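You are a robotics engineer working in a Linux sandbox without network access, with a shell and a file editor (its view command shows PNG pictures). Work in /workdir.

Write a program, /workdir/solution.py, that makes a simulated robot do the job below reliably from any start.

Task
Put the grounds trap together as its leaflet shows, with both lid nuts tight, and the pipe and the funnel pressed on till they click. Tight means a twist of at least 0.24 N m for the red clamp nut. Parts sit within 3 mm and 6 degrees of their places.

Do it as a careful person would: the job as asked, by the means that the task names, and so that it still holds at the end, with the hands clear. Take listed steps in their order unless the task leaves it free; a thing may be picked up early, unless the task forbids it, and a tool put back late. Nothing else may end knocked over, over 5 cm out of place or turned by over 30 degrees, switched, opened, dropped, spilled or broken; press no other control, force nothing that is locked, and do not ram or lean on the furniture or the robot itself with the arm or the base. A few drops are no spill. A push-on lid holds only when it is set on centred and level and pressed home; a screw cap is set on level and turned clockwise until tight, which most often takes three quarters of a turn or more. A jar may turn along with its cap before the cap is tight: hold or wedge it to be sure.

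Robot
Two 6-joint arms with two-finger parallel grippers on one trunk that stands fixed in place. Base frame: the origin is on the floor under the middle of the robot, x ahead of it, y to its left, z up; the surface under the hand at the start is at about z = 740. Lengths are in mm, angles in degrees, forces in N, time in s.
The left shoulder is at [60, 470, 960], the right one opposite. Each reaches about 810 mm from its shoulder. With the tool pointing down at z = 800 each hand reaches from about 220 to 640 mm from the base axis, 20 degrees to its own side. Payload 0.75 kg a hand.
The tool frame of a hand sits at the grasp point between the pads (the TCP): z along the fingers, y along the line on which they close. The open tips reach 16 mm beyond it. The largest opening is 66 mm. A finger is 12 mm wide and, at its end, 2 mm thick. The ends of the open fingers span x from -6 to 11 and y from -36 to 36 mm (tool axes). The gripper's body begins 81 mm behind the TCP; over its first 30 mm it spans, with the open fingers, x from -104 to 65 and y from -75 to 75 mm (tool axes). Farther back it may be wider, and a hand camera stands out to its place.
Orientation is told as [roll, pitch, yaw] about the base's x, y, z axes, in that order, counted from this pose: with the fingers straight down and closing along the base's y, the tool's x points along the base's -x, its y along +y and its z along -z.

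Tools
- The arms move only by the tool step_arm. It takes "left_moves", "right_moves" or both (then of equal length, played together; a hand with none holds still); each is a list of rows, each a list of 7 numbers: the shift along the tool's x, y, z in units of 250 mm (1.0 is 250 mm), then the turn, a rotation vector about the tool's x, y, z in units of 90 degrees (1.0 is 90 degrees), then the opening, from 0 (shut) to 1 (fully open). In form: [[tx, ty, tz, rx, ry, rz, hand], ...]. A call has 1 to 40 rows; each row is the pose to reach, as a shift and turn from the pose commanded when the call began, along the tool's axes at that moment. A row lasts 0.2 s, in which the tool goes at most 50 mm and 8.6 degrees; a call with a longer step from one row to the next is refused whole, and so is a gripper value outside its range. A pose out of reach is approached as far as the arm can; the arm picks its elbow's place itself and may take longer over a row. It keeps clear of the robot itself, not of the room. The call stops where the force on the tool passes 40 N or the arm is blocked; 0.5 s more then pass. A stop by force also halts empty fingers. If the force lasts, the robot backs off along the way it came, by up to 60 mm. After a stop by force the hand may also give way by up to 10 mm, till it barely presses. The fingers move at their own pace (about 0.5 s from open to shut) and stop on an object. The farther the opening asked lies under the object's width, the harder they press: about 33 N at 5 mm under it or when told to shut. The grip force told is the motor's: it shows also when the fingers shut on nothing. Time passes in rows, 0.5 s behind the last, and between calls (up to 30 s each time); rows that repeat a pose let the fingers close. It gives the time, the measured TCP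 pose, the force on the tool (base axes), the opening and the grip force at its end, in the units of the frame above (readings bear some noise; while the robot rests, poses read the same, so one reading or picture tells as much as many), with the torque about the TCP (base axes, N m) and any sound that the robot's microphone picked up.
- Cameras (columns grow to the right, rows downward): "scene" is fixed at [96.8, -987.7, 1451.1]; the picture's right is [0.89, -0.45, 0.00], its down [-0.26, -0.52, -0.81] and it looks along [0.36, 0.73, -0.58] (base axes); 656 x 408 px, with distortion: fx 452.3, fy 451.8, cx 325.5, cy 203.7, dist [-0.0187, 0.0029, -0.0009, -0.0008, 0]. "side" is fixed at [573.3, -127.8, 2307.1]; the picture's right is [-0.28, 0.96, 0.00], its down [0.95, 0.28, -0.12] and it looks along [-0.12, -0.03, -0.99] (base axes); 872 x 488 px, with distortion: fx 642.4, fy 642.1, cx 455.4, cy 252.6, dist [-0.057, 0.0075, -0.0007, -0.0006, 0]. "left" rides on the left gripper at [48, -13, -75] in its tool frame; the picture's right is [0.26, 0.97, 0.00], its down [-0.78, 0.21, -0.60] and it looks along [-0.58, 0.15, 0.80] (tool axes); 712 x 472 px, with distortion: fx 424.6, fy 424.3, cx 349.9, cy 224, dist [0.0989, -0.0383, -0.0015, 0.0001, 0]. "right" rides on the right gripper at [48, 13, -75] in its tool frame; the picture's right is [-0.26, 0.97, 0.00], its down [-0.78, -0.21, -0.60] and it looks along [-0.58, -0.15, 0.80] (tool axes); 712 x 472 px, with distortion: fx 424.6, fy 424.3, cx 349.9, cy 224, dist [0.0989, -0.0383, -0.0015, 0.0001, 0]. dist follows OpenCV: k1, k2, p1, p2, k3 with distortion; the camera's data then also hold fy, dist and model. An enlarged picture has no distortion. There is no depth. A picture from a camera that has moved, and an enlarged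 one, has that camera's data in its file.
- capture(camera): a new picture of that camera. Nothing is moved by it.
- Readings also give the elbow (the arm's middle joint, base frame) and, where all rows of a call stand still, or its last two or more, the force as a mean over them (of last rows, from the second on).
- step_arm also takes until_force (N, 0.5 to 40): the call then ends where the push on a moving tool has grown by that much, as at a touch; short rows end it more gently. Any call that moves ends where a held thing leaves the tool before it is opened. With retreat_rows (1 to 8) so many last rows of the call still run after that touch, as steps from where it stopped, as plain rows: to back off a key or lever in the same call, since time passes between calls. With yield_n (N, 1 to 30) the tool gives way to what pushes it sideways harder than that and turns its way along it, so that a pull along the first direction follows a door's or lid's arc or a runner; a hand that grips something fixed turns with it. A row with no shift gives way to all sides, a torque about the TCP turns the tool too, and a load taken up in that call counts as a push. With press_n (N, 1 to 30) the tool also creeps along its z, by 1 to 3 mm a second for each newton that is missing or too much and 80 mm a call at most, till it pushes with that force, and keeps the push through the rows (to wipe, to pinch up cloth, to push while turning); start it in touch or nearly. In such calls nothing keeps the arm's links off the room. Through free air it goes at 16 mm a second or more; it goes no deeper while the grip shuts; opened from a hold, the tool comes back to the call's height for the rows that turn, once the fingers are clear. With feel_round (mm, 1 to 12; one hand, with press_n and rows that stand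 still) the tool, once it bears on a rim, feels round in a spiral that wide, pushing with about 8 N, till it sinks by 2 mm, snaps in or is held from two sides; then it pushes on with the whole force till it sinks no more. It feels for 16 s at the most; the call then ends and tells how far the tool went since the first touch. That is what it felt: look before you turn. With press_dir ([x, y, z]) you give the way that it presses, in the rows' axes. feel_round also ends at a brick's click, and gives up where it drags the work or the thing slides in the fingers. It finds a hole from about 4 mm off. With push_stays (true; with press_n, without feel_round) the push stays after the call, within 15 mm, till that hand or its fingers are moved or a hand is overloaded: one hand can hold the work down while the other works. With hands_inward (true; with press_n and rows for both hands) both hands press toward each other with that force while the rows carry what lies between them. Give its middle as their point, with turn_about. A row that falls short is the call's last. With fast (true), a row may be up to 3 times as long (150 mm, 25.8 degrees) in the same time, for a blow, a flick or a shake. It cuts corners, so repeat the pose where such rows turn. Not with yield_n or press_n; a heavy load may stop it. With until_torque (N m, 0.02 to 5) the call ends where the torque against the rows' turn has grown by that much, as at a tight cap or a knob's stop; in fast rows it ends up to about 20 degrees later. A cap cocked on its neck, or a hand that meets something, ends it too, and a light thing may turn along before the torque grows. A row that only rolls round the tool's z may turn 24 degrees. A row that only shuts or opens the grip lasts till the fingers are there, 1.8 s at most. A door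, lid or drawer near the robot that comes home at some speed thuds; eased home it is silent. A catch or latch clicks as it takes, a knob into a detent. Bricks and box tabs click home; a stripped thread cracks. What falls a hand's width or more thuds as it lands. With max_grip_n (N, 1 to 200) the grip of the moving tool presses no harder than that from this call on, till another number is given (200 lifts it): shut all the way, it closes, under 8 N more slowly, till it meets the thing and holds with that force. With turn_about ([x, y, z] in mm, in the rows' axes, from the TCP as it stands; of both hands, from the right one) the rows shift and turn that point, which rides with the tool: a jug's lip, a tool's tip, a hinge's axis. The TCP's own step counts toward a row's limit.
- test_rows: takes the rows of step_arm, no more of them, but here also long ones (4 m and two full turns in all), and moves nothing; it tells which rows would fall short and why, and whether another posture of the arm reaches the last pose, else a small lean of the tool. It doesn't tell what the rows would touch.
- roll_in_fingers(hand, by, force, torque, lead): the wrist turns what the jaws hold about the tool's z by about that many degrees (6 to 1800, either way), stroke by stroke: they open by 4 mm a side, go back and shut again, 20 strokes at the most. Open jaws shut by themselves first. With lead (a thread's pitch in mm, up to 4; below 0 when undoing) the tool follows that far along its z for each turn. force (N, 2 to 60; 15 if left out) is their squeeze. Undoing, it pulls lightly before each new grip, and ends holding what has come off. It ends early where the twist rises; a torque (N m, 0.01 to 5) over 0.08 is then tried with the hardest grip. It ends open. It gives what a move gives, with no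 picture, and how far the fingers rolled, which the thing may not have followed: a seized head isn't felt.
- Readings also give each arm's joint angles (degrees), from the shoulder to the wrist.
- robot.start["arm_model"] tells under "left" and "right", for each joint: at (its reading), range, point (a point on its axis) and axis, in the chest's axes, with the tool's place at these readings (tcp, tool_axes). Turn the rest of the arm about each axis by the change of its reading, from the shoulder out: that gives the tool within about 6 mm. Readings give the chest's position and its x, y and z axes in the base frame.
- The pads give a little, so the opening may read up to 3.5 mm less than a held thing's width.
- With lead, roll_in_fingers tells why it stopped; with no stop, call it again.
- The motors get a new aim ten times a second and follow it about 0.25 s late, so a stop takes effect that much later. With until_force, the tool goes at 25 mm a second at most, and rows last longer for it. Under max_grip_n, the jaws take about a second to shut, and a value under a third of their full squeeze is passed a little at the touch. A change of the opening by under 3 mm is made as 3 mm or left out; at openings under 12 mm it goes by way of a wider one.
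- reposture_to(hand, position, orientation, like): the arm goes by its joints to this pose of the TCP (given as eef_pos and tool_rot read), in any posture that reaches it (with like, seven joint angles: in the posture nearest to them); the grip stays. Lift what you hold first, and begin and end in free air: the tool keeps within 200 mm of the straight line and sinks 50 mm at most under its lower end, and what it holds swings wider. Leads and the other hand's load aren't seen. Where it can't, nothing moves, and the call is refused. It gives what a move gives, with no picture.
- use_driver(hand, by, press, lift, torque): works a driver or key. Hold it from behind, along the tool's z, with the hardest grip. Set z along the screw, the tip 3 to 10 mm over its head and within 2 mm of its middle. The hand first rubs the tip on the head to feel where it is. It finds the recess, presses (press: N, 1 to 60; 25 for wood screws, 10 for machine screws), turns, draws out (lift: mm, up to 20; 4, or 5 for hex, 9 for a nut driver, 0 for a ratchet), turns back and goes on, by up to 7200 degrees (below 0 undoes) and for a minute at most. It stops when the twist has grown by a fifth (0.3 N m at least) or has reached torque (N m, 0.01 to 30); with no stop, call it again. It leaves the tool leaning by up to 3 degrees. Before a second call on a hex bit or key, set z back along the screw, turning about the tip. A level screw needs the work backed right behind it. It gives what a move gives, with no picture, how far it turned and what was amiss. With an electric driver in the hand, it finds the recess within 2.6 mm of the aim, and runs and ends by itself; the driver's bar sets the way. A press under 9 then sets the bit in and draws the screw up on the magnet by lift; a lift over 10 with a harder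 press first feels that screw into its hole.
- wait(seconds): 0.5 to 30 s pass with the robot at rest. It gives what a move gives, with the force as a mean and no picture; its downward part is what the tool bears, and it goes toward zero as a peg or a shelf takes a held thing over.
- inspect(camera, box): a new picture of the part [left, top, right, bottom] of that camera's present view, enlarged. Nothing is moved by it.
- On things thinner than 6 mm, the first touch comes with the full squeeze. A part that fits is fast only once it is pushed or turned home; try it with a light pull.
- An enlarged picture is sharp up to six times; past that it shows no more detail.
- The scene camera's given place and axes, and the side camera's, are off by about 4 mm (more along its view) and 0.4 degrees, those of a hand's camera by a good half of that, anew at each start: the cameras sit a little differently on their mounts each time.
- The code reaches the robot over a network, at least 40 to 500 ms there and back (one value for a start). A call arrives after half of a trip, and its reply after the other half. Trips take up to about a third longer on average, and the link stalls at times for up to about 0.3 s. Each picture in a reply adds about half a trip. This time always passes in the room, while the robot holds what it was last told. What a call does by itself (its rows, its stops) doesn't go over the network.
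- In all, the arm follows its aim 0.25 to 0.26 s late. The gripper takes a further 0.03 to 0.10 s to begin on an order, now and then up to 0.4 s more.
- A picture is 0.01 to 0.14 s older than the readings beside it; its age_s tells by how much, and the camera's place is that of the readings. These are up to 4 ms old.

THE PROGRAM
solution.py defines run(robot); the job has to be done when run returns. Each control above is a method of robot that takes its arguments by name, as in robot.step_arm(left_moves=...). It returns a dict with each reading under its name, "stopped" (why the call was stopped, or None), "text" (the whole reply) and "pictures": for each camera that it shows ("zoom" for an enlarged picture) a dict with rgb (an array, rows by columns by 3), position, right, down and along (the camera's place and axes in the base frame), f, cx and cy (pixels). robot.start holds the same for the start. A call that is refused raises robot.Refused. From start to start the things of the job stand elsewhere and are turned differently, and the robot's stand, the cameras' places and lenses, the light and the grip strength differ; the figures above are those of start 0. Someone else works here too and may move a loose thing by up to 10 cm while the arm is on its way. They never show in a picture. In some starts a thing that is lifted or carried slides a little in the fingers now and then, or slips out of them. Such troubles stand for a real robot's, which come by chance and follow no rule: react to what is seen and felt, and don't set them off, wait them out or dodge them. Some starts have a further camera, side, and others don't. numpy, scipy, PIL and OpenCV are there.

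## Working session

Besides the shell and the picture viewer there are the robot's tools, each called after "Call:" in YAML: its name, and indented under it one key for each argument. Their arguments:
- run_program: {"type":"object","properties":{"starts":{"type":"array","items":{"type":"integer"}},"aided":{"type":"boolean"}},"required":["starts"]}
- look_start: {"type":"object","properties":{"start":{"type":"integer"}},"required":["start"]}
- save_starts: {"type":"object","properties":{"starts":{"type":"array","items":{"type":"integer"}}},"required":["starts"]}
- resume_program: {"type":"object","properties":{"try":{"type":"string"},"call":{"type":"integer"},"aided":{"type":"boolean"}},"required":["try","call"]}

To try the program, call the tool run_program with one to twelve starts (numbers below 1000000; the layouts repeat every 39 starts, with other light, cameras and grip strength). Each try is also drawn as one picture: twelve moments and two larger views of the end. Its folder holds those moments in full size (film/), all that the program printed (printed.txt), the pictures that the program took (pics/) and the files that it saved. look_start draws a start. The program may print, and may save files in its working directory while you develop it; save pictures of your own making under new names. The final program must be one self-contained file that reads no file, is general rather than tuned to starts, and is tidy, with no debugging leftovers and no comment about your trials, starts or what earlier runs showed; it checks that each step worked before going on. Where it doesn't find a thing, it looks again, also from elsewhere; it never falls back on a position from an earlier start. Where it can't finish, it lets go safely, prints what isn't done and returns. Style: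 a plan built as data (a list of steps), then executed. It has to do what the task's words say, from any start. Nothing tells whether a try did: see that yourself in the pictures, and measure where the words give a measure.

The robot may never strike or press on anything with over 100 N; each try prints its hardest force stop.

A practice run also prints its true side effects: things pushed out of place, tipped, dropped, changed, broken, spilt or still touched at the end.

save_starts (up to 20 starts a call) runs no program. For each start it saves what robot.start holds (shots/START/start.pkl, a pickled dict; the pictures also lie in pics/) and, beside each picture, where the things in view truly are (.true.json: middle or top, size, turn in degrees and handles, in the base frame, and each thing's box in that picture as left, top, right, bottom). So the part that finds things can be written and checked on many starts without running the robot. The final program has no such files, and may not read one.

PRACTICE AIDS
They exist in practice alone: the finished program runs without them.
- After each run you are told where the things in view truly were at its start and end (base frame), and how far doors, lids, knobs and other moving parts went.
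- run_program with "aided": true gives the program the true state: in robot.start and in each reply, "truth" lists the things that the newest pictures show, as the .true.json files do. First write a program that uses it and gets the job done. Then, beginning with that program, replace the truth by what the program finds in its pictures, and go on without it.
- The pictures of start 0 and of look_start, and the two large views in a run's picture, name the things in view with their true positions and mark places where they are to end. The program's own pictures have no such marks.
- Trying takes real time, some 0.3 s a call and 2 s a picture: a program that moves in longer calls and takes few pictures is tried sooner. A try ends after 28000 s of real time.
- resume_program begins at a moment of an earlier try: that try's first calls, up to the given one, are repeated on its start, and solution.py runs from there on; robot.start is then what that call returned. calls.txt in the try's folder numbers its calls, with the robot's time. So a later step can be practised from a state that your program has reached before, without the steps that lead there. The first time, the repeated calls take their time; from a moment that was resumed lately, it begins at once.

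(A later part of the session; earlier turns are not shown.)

```bash
cd /workdir && cat src/h_cell.py
```

```text
# ----------------------------------------------------------------------------------------------
# The cell: the parts and where they go, what is in the way, and looking
# ----------------------------------------------------------------------------------------------

FAR = 40.0
BENCH = (-290.0, -800.0), (412.0, 272.0)  # the free part of the bench, seen from the white baffle in its rack


def spins(count):
    return [flat(0, 0, 0, 360 * k / count) for k in range(count)]


def grips_at(height, leans, across=(0,), back=0):
    """Tool poses so far back from a point on a part's axis, leaning about the line of closing, which is turned from y."""
    return [pose(Z * height, rot(Z * yaw) @ rot(Y * lean) @ DOWN) @ pose(-Z * back) for yaw in across for lean in leans]


class Part(Body):
    """A part of the kit.

    seats: its poses in the tank's frame once fitted; entry: how far above that it begins to engage.
    grips: tool poses in its own frame; width: its size between the fingers; turns: the turns that leave it the same.
    stands: the ways it can rest on the table; tint: how much redder and yellower than the table it is, if at all.
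    """

    def __init__(self, beliefs, name, shape, seat=(0, 0, 0), top=0.0, grips=(), turns=1, width=0.0, tint=None):
        super().__init__(beliefs, shape)
        self.name, self.seats, self.entry, self.tint = name, [pose(seat)], top - seat[2], tint
        self.grips, self.turns, self.stands = np.array(grips), np.array(spins(turns)), [pose()]
        self.width, self.opening = width, min(width + 16, OPEN)
        self.low, self.high = shape.bounds()
        self.middle = np.array([0, 0, self.high[2] / 2])
        self.points = thinned(np.vstack([shape.marks[:, :3], self.middle]), 8 + norm(self.high) / 12)
        self.known = self.fitted = False

    def rest(self, T, doubt, turn=None):
        """Believe the part to lie at T, give or take so many mm and degrees."""
        lean = 2 if 'baffle' in self.name else 0.2
        self.put(T, [doubt, doubt, 0.3, lean, lean, doubt / 2 if turn is None else turn], pivot=self.middle)
        self.known = True

    def centre(self):
        return apply(self.T, self.middle)

    def corners(self, T=None):
        return apply(self.T if T is None else T, corners_of(self.low, self.high))

    def layings(self, step):
        """The different poses in which it can rest at the origin, about step degrees apart."""
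        poses = []
        for stand in self.stands:
            period = 360 / len(self.turns) if abs(stand[2, 2]) > 0.99 else 360
            poses += [flat(0, 0, 0, yaw) @ stand for yaw in np.arange(0, period, step)]
        return poses


class Ghost:
    """A shape at some pose: a fixture, or a part where it might be."""

    def __init__(self, shape, T):
        self.shape, self.T = shape, T
        self.low, self.high = shape.bounds()

    def refresh(self):
        pass


def fixture(T, xs, ys, zs):
    shape = Shape()
    shape.box(xs, ys, zs)
    return Ghost(shape, T)


def kit(beliefs):
    leans, flip = (0, -10, 10, -20, 20, -30, 30), pose(Z * 70, rot(X * 180))
    pipe_grips = grips_at(56, leans[:3]) + grips_at(42, (-45, 45)) + grips_at(44, (-65, 65, -85, 85), back=6)
    pipe = Part(beliefs, 'standpipe', pipe_shape(), (SPIGOT_X, 0, SPIGOT_FOOT), SPIGOT_TOP,
                pipe_grips + [flip @ grip for grip in pipe_grips], 24, 39)
    pipe.seats.append(pipe.seats[0] @ flip)
    pipe.stands += [flip, pose((-35, 0, 19.5), rot(Y * 90))]
    parts = [
        Part(beliefs, 'tank', tank_shape()),
        Part(beliefs, 'lid', lid_shape(), (0, 0, RIM), STUD_TOP, grips_at(29, leans, (0, 180)), 1, 13),
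        Part(beliefs, 'basket', basket_shape(), (BASKET_X, 0, LEDGE), RIM, grips_at(71, leans), 2, 12, (-0.17, 0))]
    for name, tint in (('orange baffle', (0.19, 0.35)), ('white baffle', None)):
        parts.append(Part(beliefs, name, baffle_shape(tint is None), (SLOT_X[name], 0, FLOOR), RIM,
                          grips_at(109, (*leans, -40, 40), (90,)), 2, 12, tint))
        parts[-1].stands = [pose(Z * RACK_FLOOR)]
    parts.append(Part(beliefs, 'funnel', funnel_shape(), (INLET_X, 0, LID_TOP), RIM + INLET_TOP,
                      grips_at(48, leans[:5]), 24, 56, (-0.17, -0.35)))
    for name, x in (('first nut', -STUD_X), ('second nut', STUD_X)):
        parts.append(Part(beliefs, name, nut_shape(), (x, 0, LID_TOP), STUD_TOP, grips_at(10, (0, -12, 12, -25, 25, -38, 38), back=7.5), 24, 33, (0.27, 0.16)))
    return {part.name: part for part in parts + [pipe]}


class Cell:
    """The robot, the parts and the fixtures, as far as they are known."""

    def __init__(self, robot):
        self.robot, self.beliefs = robot, Beliefs()
        self.arms = {name: Arm(robot, name, self.beliefs) for name in ('left', 'right')}
        for arm, other in itertools.permutations(self.arms.values()):
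            arm.other = other
        self.parts = kit(self.beliefs)
        self.tank, self.lid, self.bench = self.parts['tank'], self.parts['lid'], None
        self.fixtures = [fixture(np.eye(4), (-300, 176), (-620, 620), (785, 836))]
        self.cameras, self.lenses = {}, {}
        for name, picture in robot.start['pictures'].items():
            self.lenses[name] = Lens(picture, np.eye(4))
            if name not in self.arms:
                self.cameras[name] = Body(self.beliefs)
                self.cameras[name].put(camera_pose(picture), [4.5] * 3 + [0.4] * 3)

    def known(self):
        parts = [part for part in self.parts.values() if part.known]
        for part in parts:
            part.refresh()
        return parts

    def screens(self):
        """What may hide a part from a camera."""
        return self.known() + self.fixtures[:2]

    def solids(self, *without):
        """What stands in the way, but for parts in a hand."""
        held = [arm.held for arm in self.arms.values()]
        return [body for body in self.known() + self.fixtures if body not in (*without, *held)]

    def set_bench(self, T):
        """Place the bench, the rack that is screwed to it, and the room taken by the leaflet's stand."""
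        self.bench = T
        self.fixtures[1:] = [fixture(T, (-62, 62), (-25, 81), (0, 32)), fixture(T, (130, 400), (-760, -220), (0, 200)),
                             fixture(T, (190, 400), (-760, -220), (0, 280))]

    def on_bench(self, points, margin=15):
        """Whether points lie over the free part of the bench."""
        local = apply(inv(self.bench), points)[..., :2]
        return ((local > np.add(BENCH[0], margin)) & (local < np.subtract(BENCH[1], margin))).all(-1)

    def seat(self, part, seat):
        """A part's pose once it is fitted."""
        base = self.lid if part.name == 'funnel' and self.lid.fitted else self.tank
        base.refresh()
        return base.T @ inv(base.seats[0]) @ seat

    @staticmethod
    def clearance(points, solids, table=True):
        """For each cloud of points, its distance from the solids and the table, up to FAR."""
        room = np.minimum(points[..., 2] - TABLE + 5, FAR) if table else np.full(points.shape[:-1], FAR)
        for body in solids:
            corners = apply(body.T, corners_of(body.low, body.high))
            near = points[..., 2] < corners[:, 2].max() + FAR
            for axis in (0, 1):
                near &= np.abs(points[..., axis] - corners[:, axis].mean()) < np.ptp(corners[:, axis]) / 2 + FAR
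            if near.any():
                room[near] = np.minimum(room[near], body.shape.distances(apply(inv(body.T), points[near])))
        return room.min(-1)

    def hand_clearance(self, arm, poses, opening, solids, load=None, table=True):
        """The clearance of a hand, and of the part in it, at each of the poses."""
        points = arm.hand_points(opening)
        if load:
            points = np.vstack([points, apply(load.value, load.points)])
        return self.clearance(placed(np.reshape(poses, (-1, 4, 4)), points), solids, table)

    def arm_clearance(self, arm, q, other_q=None):
        """The distance between the two arms, with their loads."""
        sides = []
        for one, at in ((arm, q), (arm.other, arm.other.q if other_q is None else other_q)):
            centres, radii = one.balls(at)
            if one.held:
                load = apply(one.tool(at) @ one.held.value, one.held.points[::2])
                centres, radii = np.vstack([centres, load]), np.r_[radii, np.full(len(load), 15)]
            sides.append((centres, radii))
        (a, r), (b, s) = sides
        return float((np.linalg.norm(a[:, None] - b, axis=2) - r[:, None] - s).min())

    def raised(self, arm, q, height):
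        """Joint angles with the hand raised to a height, and drawn in as far as that needs."""
        T = arm.tool(q)
        if T[2, 3] >= height:
            return q
        inward = unit((arm.links.shoulder - T[:3, 3]) * (1, 1, 0))
        options, spare = arm.joints_for([shifted(T, Z * (height - T[2, 3]) + inward * k) for k in range(0, 160, 10)])
        return options[np.argmax(spare > 0)] if spare.max() > 0 else q

    def route(self, arm, goal):
        """A clear way for the joints to goal, or None."""
        solids, opening, best = self.solids(), arm.opening, (0.35, None)
        ends = self.hand_clearance(arm, [arm.tool(), arm.tool(goal)], opening, solids, arm.held)
        apart = min(self.arm_clearance(arm, arm.q) - 3, 15)
        for height in (0, 860, 900, 940, 980, 1030, 1080, 1100):
            stops = [arm.q, self.raised(arm, arm.q, height), self.raised(arm, goal, height), goal]
            if height == 1100:
                stops[2:2] = [np.r_[q[0], arm.parked[1:5], q[5]] for q in stops[1:3]]
            path = [goal]
            for a, b in reversed(list(zip(stops, stops[1:]))):
                count = int(np.ceil(max(np.abs(b - a)[:3].sum() / 4.5, np.abs(b - a).sum() / 8)))
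                path = list(np.linspace(a, b, count, endpoint=False)) + path
            poses = np.array([arm.tool(q) for q in path])
            fars = np.linalg.norm(poses[:, None, :3, 3] - poses[[0, -1], :3, 3], axis=2)
            needed = np.minimum((ends - 0.2 * np.abs(ends) + np.maximum(fars - 50, 0) / 4).min(1), 28)
            short = needed - self.hand_clearance(arm, poses, opening, solids, arm.held)
            share = 1 - (short / np.maximum(needed, 3)).max()
            if share > best[0] and all(self.arm_clearance(arm, q) > apart for q in path[1:]):
                best = share, path[1:] or path
                if share >= 1:
                    break
        return best[1]

    def travel(self, arm, goal, room=90):
        """Take an arm to joint angles by a clear way; the other arm makes room if it has to."""
        if goal is not arm.parked and self.arm_clearance(arm, goal) < room:
            self.park(arm.other)
        arm.resync()
        path = self.route(arm, goal)
        if path is None and goal is not arm.parked:
            self.park(arm.other)
            path = self.route(arm, goal)
        if path is None:
            raise Trouble(f'no clear way for the {arm.name} arm')
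        stopped = arm.follow(path)
        if stopped:
            raise Trouble(f'the {arm.name} arm was stopped: {stopped}')

    def park(self, arm):
        if np.abs(arm.q - arm.parked).max() > 5:
            self.travel(arm, arm.parked)

    def locator(self, camera):
        arm = self.arms.get(camera)
        return partial(arm.locate_camera, arm.q) if arm else self.cameras[camera].locate

    def picture(self, camera, around):
        """A new picture, enlarged about some points if that is worth it."""
        lens, share = self.lenses[camera], 1.0
        lens.T, size = self.locator(camera)()[0], np.array([lens.width, lens.height])
        if around is not None:
            pixels = np.clip(lens.project(around), 0, size)
            share = max((np.ptp(pixels, axis=0) / size).max() * 1.1, 1 / 6)
        if share < 0.8:
            corner = np.clip((pixels.min(0) + pixels.max(0) - share * size) / 2, 0, (1 - share) * size)
            box = [int(edge) for edge in (*corner, *(corner + share * size))]
            picture = self.robot.inspect(camera=camera, box=box)['pictures']['zoom']
        else:
            picture = self.robot.capture(camera=camera)['pictures'][camera]
        if camera in self.arms:
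            self.arms[camera].read_picture(picture)
        return picture

    def views(self, cameras, around=None):
        """New views from the cameras, with the robot blanked out."""
        pictures = {camera: self.picture(camera, around) for camera in cameras}
        return [self.blanked(View(picture, self.locator(camera)), camera) for camera, picture in pictures.items()]

    def blanked(self, view, camera):
        for arm in self.arms.values():
            T, J = arm.locate()
            G = self.beliefs.relative(J, view.locate()[1], T[:3, 3])[:3]
            doubt, scale = np.sqrt(np.trace(G @ self.beliefs.P @ G.T)), view.f[0] / norm(T[:3, 3] - view.eye())
            for hull in finger_hulls(arm.opening) + body_hulls(arm.side) * (arm.name != camera):
                view.blank(apply(T, hull), 2 + (doubt + 0.4) * scale)
            if arm.name != camera:
                centres, radii = arm.balls(arm.q)
                for k in (*range(5), *range(6, 11)):
                    corners = np.vstack([np.eye(3), -np.eye(3)]) * radii[k]
                    view.blank(np.vstack([centres[k] + corners, centres[k + 1] + corners]), doubt * scale)
        return view

    def look(self, cameras, parts, around=None):
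        """Correct the beliefs by new pictures; gives the parts that were found."""
        return {part for _, part in self.beliefs.observe(self.views(cameras, around), parts, self.screens())}

    def vantages(self, arm, target, distances, elevations):
        """Joint angles at which the arm's camera faces a target, with room all round."""
        poses = []
        for azimuth, elevation, distance in itertools.product(range(0, 360, 15), elevations, distances):
            facing = rot(Z * azimuth) @ rot(X * (-90 - elevation))
            poses.append(pose(target - distance * facing[:, 2], facing @ rot(X * -8)) @ inv(arm.mount))
        options, spare = arm.joints_for(poses)
        poses, options = np.array(poses)[spare > 10], options[spare > 10]
        return options[self.hand_clearance(arm, poses, arm.opening, self.solids()) > 30] if len(poses) else options

    def sight(self, arm, q, part):
        """How many mm of a part's edges the arm's camera would see from joint angles q."""
        lens, other = self.lenses[arm.name], arm.other
        lens.T = arm.locate_camera(q)[0]
        trace = Trace(lens, part, self.screens())
        centres, radii = other.balls(other.q)
        hand = apply(other.tool(), other.hand_points(other.opening)[::3])
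        centres, radii = np.vstack([centres[:12], hand]) - lens.eye(), np.r_[radii[:12], np.full(len(hand), 12)]
        rays = unit(apply(part.T, trace.points) - lens.eye())
        hidden = ((centres ** 2).sum(1) - (rays @ centres.T) ** 2 < radii ** 2).any(1)
        return float(trace.lengths[~hidden].sum())

    def watch(self, arm, parts, keep_from=(), anew=False):
        """Bring an arm's camera to a good view of parts, clear of where the other arm is to go."""
        self.known()
        target = parts[0].centre()
        options = self.vantages(arm, target, (300, 380, 460), (30, 45, 60))
        options = [q for q in options if np.abs(q - arm.q).max() > 20] if anew else [arm.q, *options]
        options = [q for q in options if all(self.arm_clearance(arm, q, at) > 30 for at in (None, *keep_from))]
        merits = []
        for q in options:
            sights = [self.sight(arm, q, part) for part in parts]
            distance = max(norm(arm.locate_camera(q)[0][:3, 3] - target), 300)
            merits.append(np.prod(sights) ** (1 / len(parts)) / np.sqrt(distance) * (1 - np.abs(q - arm.q).max() / 1000))
        for k in np.argsort(merits)[::-1][:8]:
            if options[k] is arm.q:
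                return
            if self.route(arm, options[k]):
                return self.travel(arm, options[k], room=0)
        self.park(arm)
```

```bash
cd /workdir && cat src/i_find.py src/j_hand.py
```

```text
# ----------------------------------------------------------------------------------------------
# Finding parts whose place isn't known
# ----------------------------------------------------------------------------------------------

class Levelled(View):
    """A view redrawn as a plan of the level at some height: what lies there keeps its shape anywhere."""

    CORNER, SIZE, GRID = np.array([140.0, -800.0]), (340, 780), 2.0

    def __init__(self, view, height):
        self.level = height
        grid = np.stack(np.meshgrid(*map(np.arange, self.SIZE)), -1) * self.GRID + self.CORNER
        pixels = view.project(np.dstack([grid, np.full(grid.shape[:2], height)]))
        rgb = cv2.remap(cv2.GaussianBlur(view.rgb, (0, 0), 0.6), pixels.astype(np.float32), None, cv2.INTER_LINEAR)
        super().__init__({'rgb': rgb, 'f': 250, 'cx': 0, 'cy': 0}, lambda: (view.T, None))
        self.free, self.grain = view.shows(pixels).astype(np.uint8), view.grain

    def project(self, points):
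        rays = points - self.eye()
        return ((self.eye() + rays * (self.level - self.eye()[2]) / rays[..., 2:])[..., :2] - self.CORNER) / self.GRID

    def shows(self, pixels):
        return np.ones(pixels.shape[:-1], bool)

    def patches(self, tint, least):
        """The middles of the patches of a colour that cover at least so many square mm."""
        seen = self.tones[self.free > 0]
        colour = self.tones[..., 1:] - np.median(seen[seen[:, 0] >= np.median(seen[:, 0])], axis=0)[1:]
        along = colour @ unit(np.array(tint))
        mask = (along > 0.45 * norm(tint)) & (along > 0.93 * np.linalg.norm(colour, axis=2)) & (self.free > 0)
        mask = cv2.morphologyEx(mask.astype(np.uint8), cv2.MORPH_CLOSE, np.ones((5, 5), np.uint8))
        _, _, stats, middles = cv2.connectedComponentsWithStats(mask)
        return middles[1:][stats[1:, cv2.CC_STAT_AREA] * self.GRID ** 2 > least] * self.GRID + self.CORNER

    def squares(self, size):
        """The middles of the squares of a grid that the view reaches into."""
        places = np.argwhere(self.free)[::20, ::-1] * self.GRID + self.CORNER
        return np.unique(np.rint(places / size), axis=0) * size


def may_lie(cell, part, T):
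    """Whether there is room for a part at T."""
    points = apply(T, (part.points + 9 * part.middle * (0, 0, 1)) * (0.8, 0.8, 0.1))
    others = [other for other in cell.solids(part) if other not in cell.fixtures[1:]]
    return cell.clearance(points, others, table=False) > 0 and (cell.bench is None or cell.on_bench(points, -45).all())


def sightings(cell, view, part, count=4):
    """Poses on the table in which the edges of a part agree best with a view."""
    radius = norm(part.high[:2])
    plan = Levelled(view, TABLE + np.median(part.points[:, 2]) if radius > 50 else TABLE + 20)
    if plan.free.sum() < 500:
        return []
    blur = 2 + int(radius > 50)
    places = plan.squares(150) if part.tint is None else plan.patches(part.tint, radius ** 2 / 3)
    span, found = int((80 if part.tint is None else 0.6 * radius) / blur / plan.GRID) + 1, []
    for place, laying in itertools.product(places, part.layings(min(700 / radius, 15))):
        T = shifted(laying, (*place, TABLE))
        trace = Trace(plan, Ghost(part.shape, T))
        some = slice(None, None, len(trace.points) // 120 + 1)
        score = plan.sweep(trace.pixels[some], trace.normals[some], trace.lengths[some], span, blur)
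        v, u = np.unravel_index(score.argmax(), score.shape)
        found.append((score[v, u], shifted(T, np.array([u - span, v - span, 0]) * blur * plan.GRID)))
    poses = []
    for _, T in sorted(found, key=lambda entry: -entry[0])[:150]:
        fresh = all(norm(apply(T, part.middle) - apply(other, part.middle)) > 12 or abs(T[:3, 2] @ other[:3, 2]) < 0.8
                    for other in poses)
        if len(poses) < count and fresh and may_lie(cell, part, T):
            poses.append(T)
    return poses


def try_poses(cell, view, part, poses, doubt):
    """Believe in that one of the poses which a view bears out best, if any does; gives its lead over the next."""
    beliefs, results = cell.beliefs, []
    start = beliefs.save()
    for T in poses:
        part.rest(T, doubt, 4)
        match = beliefs.lock(view, part, cell.screens())
        seen = Trace(view, part, cell.screens()).seen
        dbg('  try', part.name, T[:2, 3], '%.0f' % yaw_of(T), 'match %.2f seen %.0f' % (match, seen))
        if match > 0.52 and seen > 4 * norm(part.high[:2]) and may_lie(cell, part, part.T):
            results.append(((match - 0.5) * seen, beliefs.save()))
        beliefs.restore(start)
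    results.sort(key=lambda entry: -entry[0])
    part.known = bool(results)
    if results:
        beliefs.restore(results[0][1])
    part.refresh()
    view.refresh()
    return results[0][0] - max([0] + [merit for merit, _ in results[1:]]) if results else 0


def spot(cell, camera, view, part, doubt):
    """Look for a part in a view, and make sure of it in an enlarged one."""
    if not try_poses(cell, view, part, sightings(cell, view, part), doubt):
        return
    half_turn = [part.T @ flat(0, 0, 0, 180)] if len(part.turns) == 1 else []
    if not half_turn:
        view, = cell.views([camera], part.corners())
    part.known = try_poses(cell, view, part, [part.T] + half_turn, doubt) > (12 if half_turn else 5)


def stations(cell, near):
    """Cameras to search with, one after the other; hand cameras are brought over a part of the bench."""
    targets = [(440, 60), (420, 400), (420, -300), (270, 170), (270, -90), (290, 450), (600, 300), (580, -80), (330, -520)]
    targets = [np.array([x, y, TABLE]) for x, y in targets]
    if near is not None:
        targets = [near] + sorted(targets, key=lambda target: norm(target - near))
    for turn, elevations in enumerate(((75, 85), (50, 60))):
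        for target in targets:
            for arm in sorted(cell.arms.values(), key=lambda arm: norm(arm.links.shoulder - target) * (1 - 2 * turn)):
                options = [] if arm.held else cell.vantages(arm, target, (400, 440), elevations)
                options = [q for q in options if arm.tool(q)[2, 3] > TABLE + 220]
                if options:
                    cell.park(arm.other)
                    cell.travel(arm, min(options, key=lambda q: norm((q - arm.parked) * (1, 1, 1, 1, 1, 0.3))))
                    yield arm.name
                    break
        for arm in cell.arms.values():
            cell.park(arm)
        yield from cell.cameras


def find_rack(cell, camera):
    """The white baffle stands in the rack next to the orange one; the two give the bench's frame."""
    orange, white = cell.parts['orange baffle'], cell.parts['white baffle']
    beside = [flat(*apply(orange.T, X * side * RACK_PITCH)[:2], orange.T[2, 3], yaw_of(orange.T)) for side in (-1, 1)]
    view, = cell.views([camera], np.vstack([white.corners(T) for T in beside]))
    white.known = try_poses(cell, view, white, beside, 3) > 20
    if white.known:
        across = orange.T[:3, 0] * np.sign((orange.centre() - white.centre()) @ orange.T[:3, 0])
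        cell.set_bench(flat(*white.T[:2, 3], TABLE, np.degrees(np.arctan2(-across[0], across[1]))))


def search(cell, parts, near=None, doubt=8):
    """Look from one place after the other till all the parts are found."""
    for part in parts:
        part.known = False
    for camera in stations(cell, near):
        view, = cell.views([camera])
        for part in parts:
            if not part.known and part.name != 'white baffle':
                spot(cell, camera, view, part, doubt)
            elif not part.known and cell.parts['orange baffle'].known:
                find_rack(cell, camera)
        if all(part.known for part in parts):
            return
    raise Trouble('could not find the ' + ', the '.join(part.name for part in parts if not part.known))


# ----------------------------------------------------------------------------------------------
# Picking and placing; a hold is an arm with one of a part's grips, and costs say how awkward it is
# ----------------------------------------------------------------------------------------------

STANDOFF, LIFT, MARGIN, REGRIP = 65.0, 40.0, 18.0, 8.0


def backed(T, distance):
    """A tool pose, or many, drawn back along the fingers."""
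    return T @ pose(-Z * distance)


def reach_costs(arm, poses, lift):
    """How awkward each tool pose is to reach, to back off from and to lift from; infinite where it can't be."""
    costs, upright = np.full(poses.shape[:-2], np.inf), poses[..., 2, 2] < -0.38
    some = poses[upright]
    spare = arm.joints_for(np.array([some, backed(some, STANDOFF), pose(Z * lift) @ some]))[1].min(0)
    lean = np.degrees(np.arccos(np.minimum(-some[:, 2, 2], 1)))
    costs[upright] = np.where(spare > 0, lean / 10 + 8 / (1 + np.abs(spare) / 8), np.inf)
    return costs


def room_costs(cell, arm, opening, poses, solids):
    """How cramped the hand is at each tool pose, and on its way there."""
    room = np.min([cell.hand_clearance(arm, backed(poses, back), opening, solids, table=False) for back in (0, 30)], axis=0)
    room = room.reshape(poses.shape[:-2])
    lowest = poses[..., 2, 3] + (poses[..., 2, :3] @ arm.hand_points(opening).T).min(-1)
    return np.where((room < 2) | (lowest < TABLE - 2), np.inf, 40 / np.maximum(room, 2) + np.maximum(TABLE + 3 - lowest, 0))


def tool_costs(cell, arm, opening, poses, lift, solids):
    costs = reach_costs(arm, poses, lift)
    good = np.isfinite(costs)
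    if good.any():
        costs[good] += room_costs(cell, arm, opening, poses[good], solids)
    return costs


def grip_costs(cell, part, T, lift=LIFT, solids=None):
    """The cost of each arm, grip and turn for a part at pose T."""
    poses = T @ part.turns[None] @ part.grips[:, None]
    solids = cell.solids(part) if solids is None else solids
    return np.array([tool_costs(cell, arm, part.opening, poses, lift, solids) for arm in cell.arms.values()])


def rough_costs(cell, part, poses, lift=LIFT, seat=None):
    """The cost of each hold for a part at each of many poses, by reach and by the room at a seat in the tank."""
    holds, costs = part.turns[None, ::len(part.turns) // 12 or 1] @ part.grips[:, None], []
    for arm in cell.arms.values():
        room = np.zeros(holds.shape[:2])
        if seat is not None:
            room = for_fitting(part, room_costs(cell, arm, part.opening, cell.tank.T @ seat @ holds, [cell.tank]).T).T
        each, good = np.full((len(poses), *room.shape), np.inf), np.isfinite(room)
        each[:, good] = reach_costs(arm, np.array(poses)[:, None] @ holds[good], lift) + room[good]
        costs.append(each.min(2))
    return np.stack(costs, 1)


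def fitting_costs(cell, part, tanks):
    """The cost of each hold for fitting a part, with the tank at each of many poses."""
    return np.min([rough_costs(cell, part, tanks @ seat, part.entry + 25, seat) for seat in part.seats], axis=0)


def for_fitting(part, costs):
    """A nut can only be turned in a grip along its axis."""
    if 'nut' in part.name:
        costs[..., 1:] = np.inf
    return costs


def seat_costs(cell, part):
    """The cost of each hold for fitting a part."""
    costs = [grip_costs(cell, part, cell.seat(part, seat), part.entry + 15).min(2) for seat in part.seats]
    return for_fitting(part, np.min(costs, axis=0))


def take(cell, part, onward):
    """Pick a part up so that it can go on; onward holds the later cost of each hold. Tells whether that worked."""
    part.refresh()
    costs = grip_costs(cell, part, part.T) + onward[..., None]
    if np.isinf(costs.min()):
        raise Trouble(f'no way to grip the {part.name}')
    side, grip, turn = np.unravel_index(costs.argmin(), costs.shape)
    arm, hold = list(cell.arms.values())[side], part.turns[turn] @ part.grips[grip]
    planned, edge_on = part.T @ hold, 'baffle' in part.name
    if arm.asked < OPEN:
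        arm.grip(OPEN)
    if edge_on:
        cell.park(arm.other)
        cell.watch(arm, [part])
    else:
        cell.travel(arm, arm.joints_for(backed(planned, STANDOFF))[0])
    if not part.holder:
        cell.beliefs.loosen(part, [2, 2, 0, 0, 0, 1])
    if part not in cell.look([arm.name], [part], part.corners() if edge_on else None):
        raise Missing(part)
    grasp = part.T @ hold
    if norm(gap(planned, grasp)[0]) > 15:
        return False
    if edge_on:
        cell.travel(arm, arm.joints_for(backed(grasp, STANDOFF))[0])
    arm.grip(part.opening)
    arm.move(backed(grasp, 32), tolerance=2.5)
    arm.move(grasp, step=8, tolerance=1.2)
    arm.grip(0)
    dbg('grasp', part.name, arm.name, grip, turn, 'miss', np.r_[gap(grasp, arm.tool())], 'open', arm.opening, 'cost %.1f' % costs.min())
    if abs(arm.opening + 1 - part.width) > 4:
        arm.grip(part.opening)
        arm.move(backed(grasp, STANDOFF))
        raise Missing(part)
    off = inv(arm.tool()) @ grasp
    in_hand = pose(off[:3, 3] * (1, 0, 1), rot(Y * rotvec(off)[1])) @ inv(part.grips[grip])
    rise = LIFT + (part.entry if part.holder else 0)
    part.put(in_hand, [0.8, 0.4, 0.8, 0.6, 1.2, 0.6], holder=arm, pivot=part.grips[grip][:3, 3])
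    arm.held = part
    arm.move(shifted(arm.tool(), Z * rise), step=8)
    return True


def draw_back(arm, distance=STANDOFF):
    arm.follow(arm.path_to(backed(arm.tool(), distance), 8), free=False)
    arm.resync()


def release(cell, arm, holder=None):
    """Open the fingers; the part stays on the table or on its holder."""
    part = arm.held
    arm.ease()
    part.refresh()
    arm.grip(part.opening)
    arm.held = None
    if holder:
        part.put(inv(holder.locate()[0]) @ part.T, [1, 1, 1, 1, 1, 1], holder, part.middle)
    else:
        part.rest(part.T, 2)


def put_down(cell, arm, T):
    """Set the part in a hand down on the table, at T or a turn of it."""
    part = arm.held
    poses = T @ part.turns @ inv(part.value)
    goal = poses[tool_costs(cell, arm, part.opening, poses, LIFT, cell.solids()).argmin()]
    cell.travel(arm, arm.joints_for(shifted(goal, Z * LIFT))[0])
    arm.move(shifted(goal, Z * 10), step=10, tolerance=2.5)
    touched = arm.feel(shifted(goal, -Z * 2), 1.5, 8)
    dbg('put down', touched, np.r_[gap(goal, arm.tool())], 'F', arm.force)
    placed = goal @ part.value
    release(cell, arm)
    part.rest(shifted(placed, (part.T - placed)[:3, 3] * (1, 1, 0)), 2)
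    draw_back(arm)


def room_for_tank(poses, points):
    """The distance of each point from the tank, as a filled box with its lugs, at each of the poses."""
    x, y = np.abs((points[:, :2] - poses[:, None, :2, 3]) @ poses[:, :2, :2]).transpose(2, 0, 1)
    return np.minimum(*(np.hypot(np.maximum(x - length, 0), np.maximum(y - width, 0)) for length, width in ((140, 85), (172, 18))))


def free_spots(cell, part, way):
    """Poses in which a part could rest on the table, and whether each is also clear of a way of the tank."""
    step = 25 if norm(part.high) < 60 else 35
    places = np.array([(x, y, TABLE) for x in range(225, 640, step) for y in range(-640, 720, step)], float)
    layings = part.layings(45 if part.high[0] < 100 else 20)
    spots = np.array([shifted(laying, place) for place in places[cell.on_bench(places)] for laying in layings])
    spots = spots[cell.on_bench(placed(spots, part.points), 12).all(1)]
    spots = spots[cell.clearance(placed(spots, part.points), cell.solids(part), table=False) > 20]
    clear = np.ones(len(spots), bool)
    for T in way:
        room = room_for_tank(T[None], placed(spots[clear], part.points).reshape(-1, 3))
        clear[clear] = room.reshape(-1, len(part.points)).min(1) > MARGIN + 6
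    return spots, clear


def regripped(goal, costs):
    """What each hold costs on to goal, if the part may be set down and gripped anew at spots with these costs."""
    for _ in range(3 * bool(len(costs))):
        goal = np.minimum(goal, (costs + (costs + goal).min((1, 2), keepdims=True)).min(0) + REGRIP)
    return goal


def stopover(cell, part, now, goal, way=()):
    """The spot on the table that is next on the best way from the holds of now to those of goal, and its costs.

    If the tank is to slide along a way, the part has to rest once where it is clear of that.
    """
    slid = [Ghost(cell.tank.shape, T) for T in way[-1:]]
    spots, clear = free_spots(cell, part, way)
    far = np.linalg.norm(spots[:, :3, 3] - part.T[:3, 3], axis=1)[:, None, None] / 200
    costs, checked = rough_costs(cell, part, spots) + 3.5, set()
    for _ in range(200 if clear.any() else 0):
        rest = (costs + regripped(goal, costs[clear])).min((1, 2))
        aside = (costs + rest[:, None, None])[clear].min(0) + REGRIP
        rest = np.where(clear, rest, (costs + regripped(aside, costs)).min((1, 2)))
        totals = (now + costs + far).min((1, 2)) + rest
        best = totals.argmin()
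        if np.isinf(totals[best]):
            break
        if best in checked:
            return spots[best], costs[best]
        costs[best] = grip_costs(cell, part, spots[best], solids=cell.solids(part) + slid * int(clear[best])).min(2)
        checked.add(best)
    return None


def pair_nuts(cell, tank):
    """Give each nut the stud on its own side, with the tank at a pose."""
    one, other = cell.parts['first nut'], cell.parts['second nut']
    sides = (one.centre() - other.centre())[1] * (tank @ (one.seats[0] - other.seats[0]))[1, 3]
    if sides < 0 and not one.holder and not other.holder:
        one.seats, other.seats = other.seats, one.seats


def holder_of(cell, part):
    return next((arm for arm in cell.arms.values() if arm.held is part), None)


def move_on(cell, part, goal, way=()):
    """Take a part to its next stopover; tells whether there is one."""
    stop = stopover(cell, part, grip_costs(cell, part, part.T).min(2), goal, way)
    dbg('stopover', part.name, part.centre(), stop and (apply(stop[0], part.middle), stop[0][:3, 2]))
    if stop and take(cell, part, stop[1]):
        put_down(cell, holder_of(cell, part), stop[0])
    return bool(stop)


def fetch(cell, part):
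    """Get a part into a hand that can fit it, setting it down on the way as often as that takes."""
    for _ in range(9):
        part.refresh()
        goal = seat_costs(cell, part)
        if np.isfinite(grip_costs(cell, part, part.T).min(2) + goal).any():
            if take(cell, part, goal):
                return holder_of(cell, part)
        elif not move_on(cell, part, goal):
            break
    raise Trouble(f'the {part.name} cannot be brought into a good grip')
```

```bash
cd /workdir && cat src/k_tank.py src/m_steps.py
```

```text
# ----------------------------------------------------------------------------------------------
# Sliding the tank to where the hands reach all its seats; it is too heavy to lift
# ----------------------------------------------------------------------------------------------

SLIDE_FORCE, SLIDE_RADIUS, WALL_GRIP, STROKE = 18.0, 130.0, 112.0, 3.0
WALLS = ([((x, side * 84, WALL_GRIP), 0) for side in (-1, 1) for x in (-105, -75, -45, 17, 80, 105)]
         + [((side * 139, y, WALL_GRIP), 90) for side in (-1, 1) for y in (-42, 42)])


def loose_parts(cell):
    return [part for part in cell.known() if part is not cell.tank and not part.holder and 'baffle' not in part.name]


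def passable(cell, poses):
    """Whether the tank stays on the bench, off the robot's stand and the rack, and short of the leaflet."""
    stays = cell.fixtures[:2] + [part for part in cell.known() if 'baffle' in part.name and not part.holder]
    outlines = [apply(body.T, corners_of(body.low, body.high)[[0, 2, 6, 4, 0]]) for body in stays]
    points = np.vstack([np.linspace(a, b, int(norm(a - b) / 22) + 2) for line in outlines for a, b in zip(line, line[1:])])
    poses = np.concatenate([cell.tank.T[None], poses])
    feet = placed(poses, corners_of((-140, -85, 0), (140, 85, 0))[::2])
    depth = apply(inv(cell.bench), feet)[..., 0].max(1)
    good = (depth < max(depth[0] + 5, 125)) & cell.on_bench(feet, -10).all(1)
    good[0] = True
    room = room_for_tank(poses[good], points[(points[:, 0] > 170) & (np.abs(points[:, 1]) < 600)]).min(1)
    good[good] = room >= min(room[0] - 1, 14)
    return good[1:]


def in_the_way(cell, poses):
    """How much there is to be moved aside for the tank at each of the poses."""
    return sum((room_for_tank(poses, apply(part.T, part.points)).min(1) < MARGIN) * (3 + (norm(part.high) / 40) ** 2)
               for part in loose_parts(cell)) + np.zeros(len(poses))


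def job_costs(cell, poses):
    """How hard the rest of the job is with the tank at each of the poses."""
    costs, left = np.zeros(len(poses)), [part for part in cell.known() if part is not cell.tank and not part.fitted]
    for part in sorted(left, key=lambda part: ('baffle' not in part.name, len(part.turns))):
        live = np.isfinite(costs)
        now = np.minimum(rough_costs(cell, part, [part.T])[0], np.inf if 'baffle' in part.name else REGRIP + norm(part.high) / 3)
        costs[live] += (now + fitting_costs(cell, part, poses[live])).min((1, 2))
    costs[np.isfinite(costs)] += in_the_way(cell, poses[np.isfinite(costs)])
    return costs


class Chart:
    """The cost of the job with the tank at the poses of a grid on the bench: if it stays there, and at best."""

    FIRST, STEPS, SHAPE = np.array([-230, -520, 0]), np.array([15, 20, 10]), (28, 30, 36)

    def __init__(self, cell):
        self.bench, places = cell.bench, self.FIRST + np.indices(self.SHAPE).reshape(3, -1).T * self.STEPS
        poses = np.array(spins(self.SHAPE[2]) * (self.SHAPE[0] * self.SHAPE[1]))
        poses[:, :2, 3] = places[:, :2]
        poses = cell.bench @ poses
        free, stay, toll = passable(cell, poses), np.full(len(poses), np.inf), np.full(len(poses), np.inf)
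        stay[free], toll[free] = job_costs(cell, poses[free]), 0.4 + in_the_way(cell, poses[free]) / 15
        self.poses, self.stay, toll = poses.reshape(*self.SHAPE, 4, 4), stay.reshape(self.SHAPE), toll.reshape(self.SHAPE)
        self.moves = np.indices((3, 3, 3)).reshape(3, -1).T - 1
        self.best, before = self.stay, None
        while not np.array_equal(self.best, before):
            before, padded = self.best, np.pad(self.best, ((1, 1), (1, 1), (0, 0)), constant_values=np.inf)
            for move in self.moves[self.moves.any(1)]:
                self.best = np.minimum(self.best, np.roll(padded, move, (0, 1, 2))[1:-1, 1:-1] + toll * norm(move))

    def _index(self, T):
        local = inv(self.bench) @ T
        return (np.r_[local[:2, 3], yaw_of(local) % 360] - self.FIRST) / self.STEPS

    def prospects(self, poses):
        """The best that can be had from each pose."""
        index, known = np.array([self._index(T) for T in poses]).T, np.isfinite(self.best)
        weight, total = (map_coordinates(layer, index, order=1, mode='grid-wrap')
                         for layer in (known.astype(float), np.where(known, self.best, 0)))
        return np.where(weight > 0.02, total / np.maximum(weight, 0.02) + 1 - weight, np.inf)

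    def way_on(self, T):
        """The poses by which the tank would best go on from T."""
        index, way = np.rint(self._index(T)).astype(int), []
        while not way or self.best[tuple(index)] < self.stay[tuple(index)]:
            near = (index + self.moves) % self.SHAPE
            index = near[self.best[tuple(near.T)].argmin()]
            way.append(self.poses[tuple(index)])
        return way


def strokes(cell, chart):
    """Pulls and pushes on the walls, best first: the cost after each, the point, the wall's turn, the force, the way."""
    here, options = cell.tank.T, []
    for (point, yaw), side, angle in itertools.product(WALLS, (-90, 90), range(-45, 46, 15)):
        force = rot(Z * (yaw + side + angle))[:, 0]
        spin = np.cross(point, force)[2] / SLIDE_RADIUS ** 2
        share = 5 / norm(force + spin * np.cross(Z, point))
        way = np.array(list(itertools.accumulate([here] + [flat(*force * share, np.degrees(spin * share))] * 30, np.matmul)))
        clear = int(np.cumprod(passable(cell, way)).sum())
        options += [(abs(angle) / 90, point, yaw, force, way[:count]) for count in range(4, clear + 1, 3)]
    ends = np.array([option[-1][-1] for option in options]).reshape(-1, 4, 4)
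    costs = np.minimum(job_costs(cell, ends), chart.prospects(ends) + STROKE)
    return sorted([(cost + slant, *rest) for cost, (slant, *rest) in zip(costs, options)], key=lambda option: option[0])


def next_stroke(cell, chart, worst):
    """The best stroke that a hand can make, unless it leaves worst to do: the arm, its grip, the force, the way."""
    for cost, point, yaw, force, way in strokes(cell, chart):
        if cost >= worst:
            break
        grips = pose(point) @ np.array(grips_at(0, (0, -15, 15, -28, 28), (yaw, yaw + 180)))
        costs = [tool_costs(cell, arm, 24, way[0] @ grips, LIFT, cell.solids()) + reach_costs(arm, way[-1] @ grips, LIFT)
                 for arm in cell.arms.values()]
        side, grip = np.unravel_index(np.argmin(costs), np.shape(costs))
        arm = list(cell.arms.values())[side]
        if costs[side][grip] < 30 and room_costs(cell, arm, 24, way[::3] @ grips[grip], cell.solids(cell.tank)).max() < 5:
            return arm, grips[grip], force, way
    return None


def clear_way(cell, way):
    """Move the parts that lie in the tank's way, or couldn't be fitted from where they are once it has gone it."""
    for part in sorted(loose_parts(cell), key=lambda part: -norm(part.high)) * 5:
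        goal, slid = fitting_costs(cell, part, way[-1:])[0], Ghost(cell.tank.shape, way[-1])
        later = grip_costs(cell, part, part.T, solids=cell.solids(part, cell.tank) + [slid]).min(2)
        if room_for_tank(way, apply(part.T, part.points)).min() < MARGIN or (later + goal).min() > 35:
            move_on(cell, part, goal, way)


def slide(cell, arm, grip, force, way):
    """Grip a wall, draw the tank along a way, and see where it has got to."""
    tank = cell.tank
    cell.park(arm.other)
    cell.travel(arm, arm.joints_for(backed(tank.T @ grip, STANDOFF))[0])
    if tank not in cell.look([arm.name], [tank]):
        raise Missing(tank)
    way = tank.T @ inv(way[0]) @ way
    arm.grip(24)
    arm.move(backed(way[0] @ grip, 38), tolerance=2.5)
    arm.move(way[0] @ grip, step=8, tolerance=2.5)
    arm.grip(0)
    ramp = np.minimum(np.arange(1, len(way) + 1) / 3, 1)
    arm.follow(arm.joints_for(way @ grip)[0], free=False, forces=way[:, :3, :3] @ force * SLIDE_FORCE * ramp[:, None])
    dbg('slid', arm.name, grip[:3, 3], force, len(way), 'miss', np.r_[gap(way[-1] @ grip, arm.tool())], 'F', arm.force, arm.opening)
    arm.ease()
    arm.grip(24)
    tank.rest(shifted(way[-1], gap(way[-1] @ grip, arm.tool())[0] * (1, 1, 0)), 5 + len(way) / 4, 2 + len(way) / 6)
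    draw_back(arm)
    arm.grip(OPEN)
    cell.watch(arm, [tank])
    if tank not in cell.look([arm.name], [tank]):
        raise Missing(tank)


def bring_tank(cell):
    for count in range(10):
        cell.known()
        pair_nuts(cell, cell.tank.T)
        chart, cost = Chart(cell), job_costs(cell, cell.tank.T[None])[0]
        stroke = next_stroke(cell, chart, cost - STROKE - count)
        dbg('chart', cell.tank.T[:2, 3], '%.0f stay %.1f best %.1f' % (yaw_of(cell.tank.T), cost, chart.prospects([cell.tank.T])[0]),
            'goal', chart.way_on(cell.tank.T)[-1][:2, 3], '%.0f' % yaw_of(chart.way_on(cell.tank.T)[-1]), stroke and (stroke[-1][-1][:2, 3], '%.0f' % yaw_of(stroke[-1][-1])))
        if stroke is None:
            break
        way = stroke[-1]
        if job_costs(cell, way[-1:])[0] > chart.prospects(way[-1:])[0] + STROKE:
            way = np.array([*way, *chart.way_on(way[-1])])
        pair_nuts(cell, way[-1])
        clear_way(cell, way)
        for part in loose_parts(cell):
            if room_for_tank(stroke[-1], apply(part.T, part.points)).min() < 5:
                raise Trouble(f'the {part.name} lies in the way of the tank')
        slide(cell, *stroke)
    if np.isinf(job_costs(cell, cell.tank.T[None])[0]):
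        raise Trouble('the tank cannot be brought within reach')


# ----------------------------------------------------------------------------------------------
# The steps of the job
# ----------------------------------------------------------------------------------------------

SLIP = [1.5, 0.1, 1.5, 0.2, 2.0, 0.2]


def find_tank(cell):
    for arm in cell.arms.values():
        cell.park(arm)
    search(cell, [cell.tank], doubt=30)


def calibrate(cell):
    """Learn each arm's errors by viewing the tank from postures that differ as much as they can."""
    tank = cell.tank
    for arm in cell.arms.values():
        cell.park(arm.other)
        options = cell.vantages(arm, tank.centre(), (300, 370), (45, 60, 75))
        options = [q for q in options if abs(q[3]) < 60 and arm.tool(q)[2, 3] > TABLE + 200]
        visited, views = [arm.parked], 0
        while views < 3:
            if len(visited) > 7 or not options:
                raise Missing(tank)
            visited.append(max(options, key=lambda q: min(norm((q - at) * (2, 2, 2, 1, 1, 0.5)) for at in visited)))
            cell.travel(arm, visited[-1])
            views += tank in cell.look([arm.name], [tank])


def find_parts(cell):
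    search(cell, [part for part in cell.parts.values() if not part.known])


def approach(cell, arm):
    """Carry the part in a hand over its seat; gives the tool's pose for any height of the part above it."""
    part = arm.held
    ways = [seat @ turn for seat in part.seats for turn in part.turns]
    poses = np.array([cell.seat(part, way) for way in ways]) @ inv(part.value)
    way = ways[tool_costs(cell, arm, part.opening, poses, part.entry + 15, cell.solids()).argmin()]

    def at(height):
        return shifted(cell.seat(part, way), Z * height) @ inv(part.value)
    cell.travel(arm, arm.joints_for(at(max(part.entry, RIM - part.seats[0][2, 3]) + 22))[0])
    return at


def line_up(cell, arm, at, anew):
    """Bring the part in a hand just over its seat, watched by both hands' cameras."""
    part, bases = arm.held, [cell.tank] + [cell.lid] * cell.lid.fitted
    arm.move(at(part.entry + 12), step=12)
    cell.watch(arm.other, [part, bases[-1]], [arm.joints_for(at(0))[0]], anew)
    cell.beliefs.loosen(part, SLIP)
    feet = [(0, 0, 0)] if len(part.turns) > 2 else corners_of(part.low, part.high)[::2]
    for tries in range(6):
        part.refresh()
        before, seated = at(part.entry + 4), at(0) @ part.value
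        around = np.vstack([part.corners(), part.corners(seated)])
        found = cell.look([arm.name, arm.other.name], bases + [part], np.vstack([around - 20, around + 20]))
        if part not in found:
            cell.beliefs.loosen(part, 2 * np.array(SLIP))
        if not found & set(bases):
            cell.beliefs.loosen(cell.tank, [4, 4, 0, 0, 0, 1])
        if part not in found or not found & set(bases):
            cell.watch(arm.other, [part, bases[-1]], [arm.joints_for(at(0))[0]], anew=True)
            continue
        points = apply(part.value, feet)
        arm.move(at(part.entry + 4), tolerance=0.6, points=points)
        change = np.abs(apply(before, points) - apply(at(part.entry + 4), points)).max()
        dbg('lined up', 'change %.1f' % change, 'miss', np.r_[gap(at(part.entry + 4), arm.tool())], 'doubt', cell.beliefs.doubt(part, bases[-1], part.T[:3, 3]).round(2).tolist())
        if tries and change < 1:
            return
    raise Trouble(f'the {part.name} could not be seen over its seat')


def height_over(arm, at):
    return gap(at(0), arm.tool())[0][2]


def lower(arm, at):
    """Lower the part in a hand till it bears on something; gives its height above its seat."""
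    entry = arm.held.entry
    for height, step in ((entry - 16, 1.5), (7, 5)) if entry > 30 else ():
        if arm.feel(at(height), step, 10) or height_over(arm, at) > height + 4:
            return height_over(arm, at)
    if arm.held.name == 'basket':
        arm.move(at(5), tolerance=0.6)
    arm.feel(at(-4), 1.3, 8)
    return height_over(arm, at)


def seat_part(cell, part, slack):
    """Bring a part down to within slack mm of its seat; gives the arm that still holds it, and its poses."""
    arm = holder_of(cell, part) or fetch(cell, part)
    checkpoint(cell, 'holding ' + part.name)
    at = approach(cell, arm)
    for tries in range(5):
        line_up(cell, arm, at, tries > 0)
        height = lower(arm, at)
        dbg('lowered', part.name, np.r_[gap(at(0), arm.tool())], 'F', arm.force, tru(cell, part))
        if height < slack:
            return arm, at
        arm.ease()
        arm.follow(arm.path_to(shifted(arm.tool(), Z * (part.entry + 12 - height)), 5), free=False)
        arm.resync()
    raise Trouble(f'the {part.name} does not go into its place')


def set_in(cell, part):
    """Set a part into its place, where its own weight holds it."""
    arm, _ = seat_part(cell, part, 3.5)
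    release(cell, arm, cell.tank)
    draw_back(arm)
    arm.grip(OPEN)
    found = cell.look([arm.name, arm.other.name], [cell.tank, part])
    dbg('set in', part in found, np.r_[gap(cell.seat(part, part.seats[0]), part.T)], tru(cell, part))
    part.fitted = True


def press_with_tips(arm, part):
    """Set both fingertips into the mouth of a part and push it down."""
    draw_back(arm, 45)
    arm.grip(part.width - 17)
    part.refresh()
    above = arm.tool()
    mouth = part.centre() + Z * part.middle[2]
    goal = pose(mouth, above[:3, :3]) @ pose((-9, 0, -15))
    arm.move(shifted(goal, Z * 5), tolerance=1)
    arm.feel(shifted(goal, -Z * 16), 1.5, 7)
    dbg('tips', np.r_[gap(goal, arm.tool())], arm.force, arm.opening)
    snapped = arm.push(32, 12)
    dbg('pushed', snapped, np.r_[gap(goal, arm.tool())], arm.force, arm.opening)
    arm.grip(part.width - 24)
    return snapped


def press_on(cell, part):
    """Press a part onto its spigot till it snaps; the pipe is turned end for end if it doesn't."""
    arm, at = seat_part(cell, part, 6)
    snapped = arm.push(22, 10)
    dbg('pushed in grip', snapped, np.r_[gap(at(0), arm.tool())], tru(cell, part))
    seated = at(0) @ part.value
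    release(cell, arm, cell.tank)
    part.put(inv(cell.tank.T) @ seated, [0.7] * 6, cell.tank, part.middle)
    snapped = snapped or press_with_tips(arm, part)
    draw_back(arm)
    if not snapped:
        if part.name == 'standpipe':
            part.seats = [pose((SPIGOT_X, 0, SPIGOT_FOOT)) @ part.stands[int(seated[2, 2] > 0)]]
        raise Trouble(f'the {part.name} did not click')
    part.fitted = True


def screw_on(cell, part):
    arm, at = seat_part(cell, part, part.entry + 2)
    checkpoint(cell, 'nut on stud')
    for _ in range(6):
        arm.call(cell.robot.roll_in_fingers, hand=arm.name, by=720, force=15, torque=0.35, lead=1.5)
        dbg('rolled', np.r_[gap(at(0), arm.tool())], arm.opening, txt(arm), tru(cell, part))
    raise SystemExit


PLAN = [
    ('find the tank', find_tank, None),
    ('calibrate the arms', calibrate, None),
    ('find the parts', find_parts, None),
    ('bring the tank within reach', bring_tank, None),
    ('press the standpipe on', press_on, 'standpipe'),
    ('slide the white baffle in', set_in, 'white baffle'),
    ('slide the orange baffle in', set_in, 'orange baffle'),
    ('set the basket in', set_in, 'basket'),
    ('put the lid on', set_in, 'lid'),
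    ('tighten the first nut', screw_on, 'first nut'),
    ('tighten the second nut', screw_on, 'second nut'),
    ('press the funnel on', press_on, 'funnel'),
]


def recover(cell, trouble):
    """Get the hands free after a trouble, and find again what has gone missing."""
    for arm in cell.arms.values():
        arm.resync()
    if isinstance(trouble, Missing):
        search(cell, [trouble.part], trouble.part.centre() * (1, 1, 0) + Z * TABLE)


def carry_out(cell, step, part):
    """Do one step, trying again after troubles; tells whether it got done."""
    trouble = None
    for _ in range(6):
        try:
            if trouble:
                recover(cell, trouble)
            step(cell, *[cell.parts[part]] if part else [])
            return True
        except Trouble as problem:
            trouble = problem
            print(problem)
            dbg('TROUBLE', problem)
    return False


def run(robot):
    cell = Cell(robot)
    for index, (_, step, part) in enumerate(PLAN):
        if not carry_out(cell, step, part):
            print('Not done:', '; '.join(title for title, _, _ in PLAN[index:]))
            break
```

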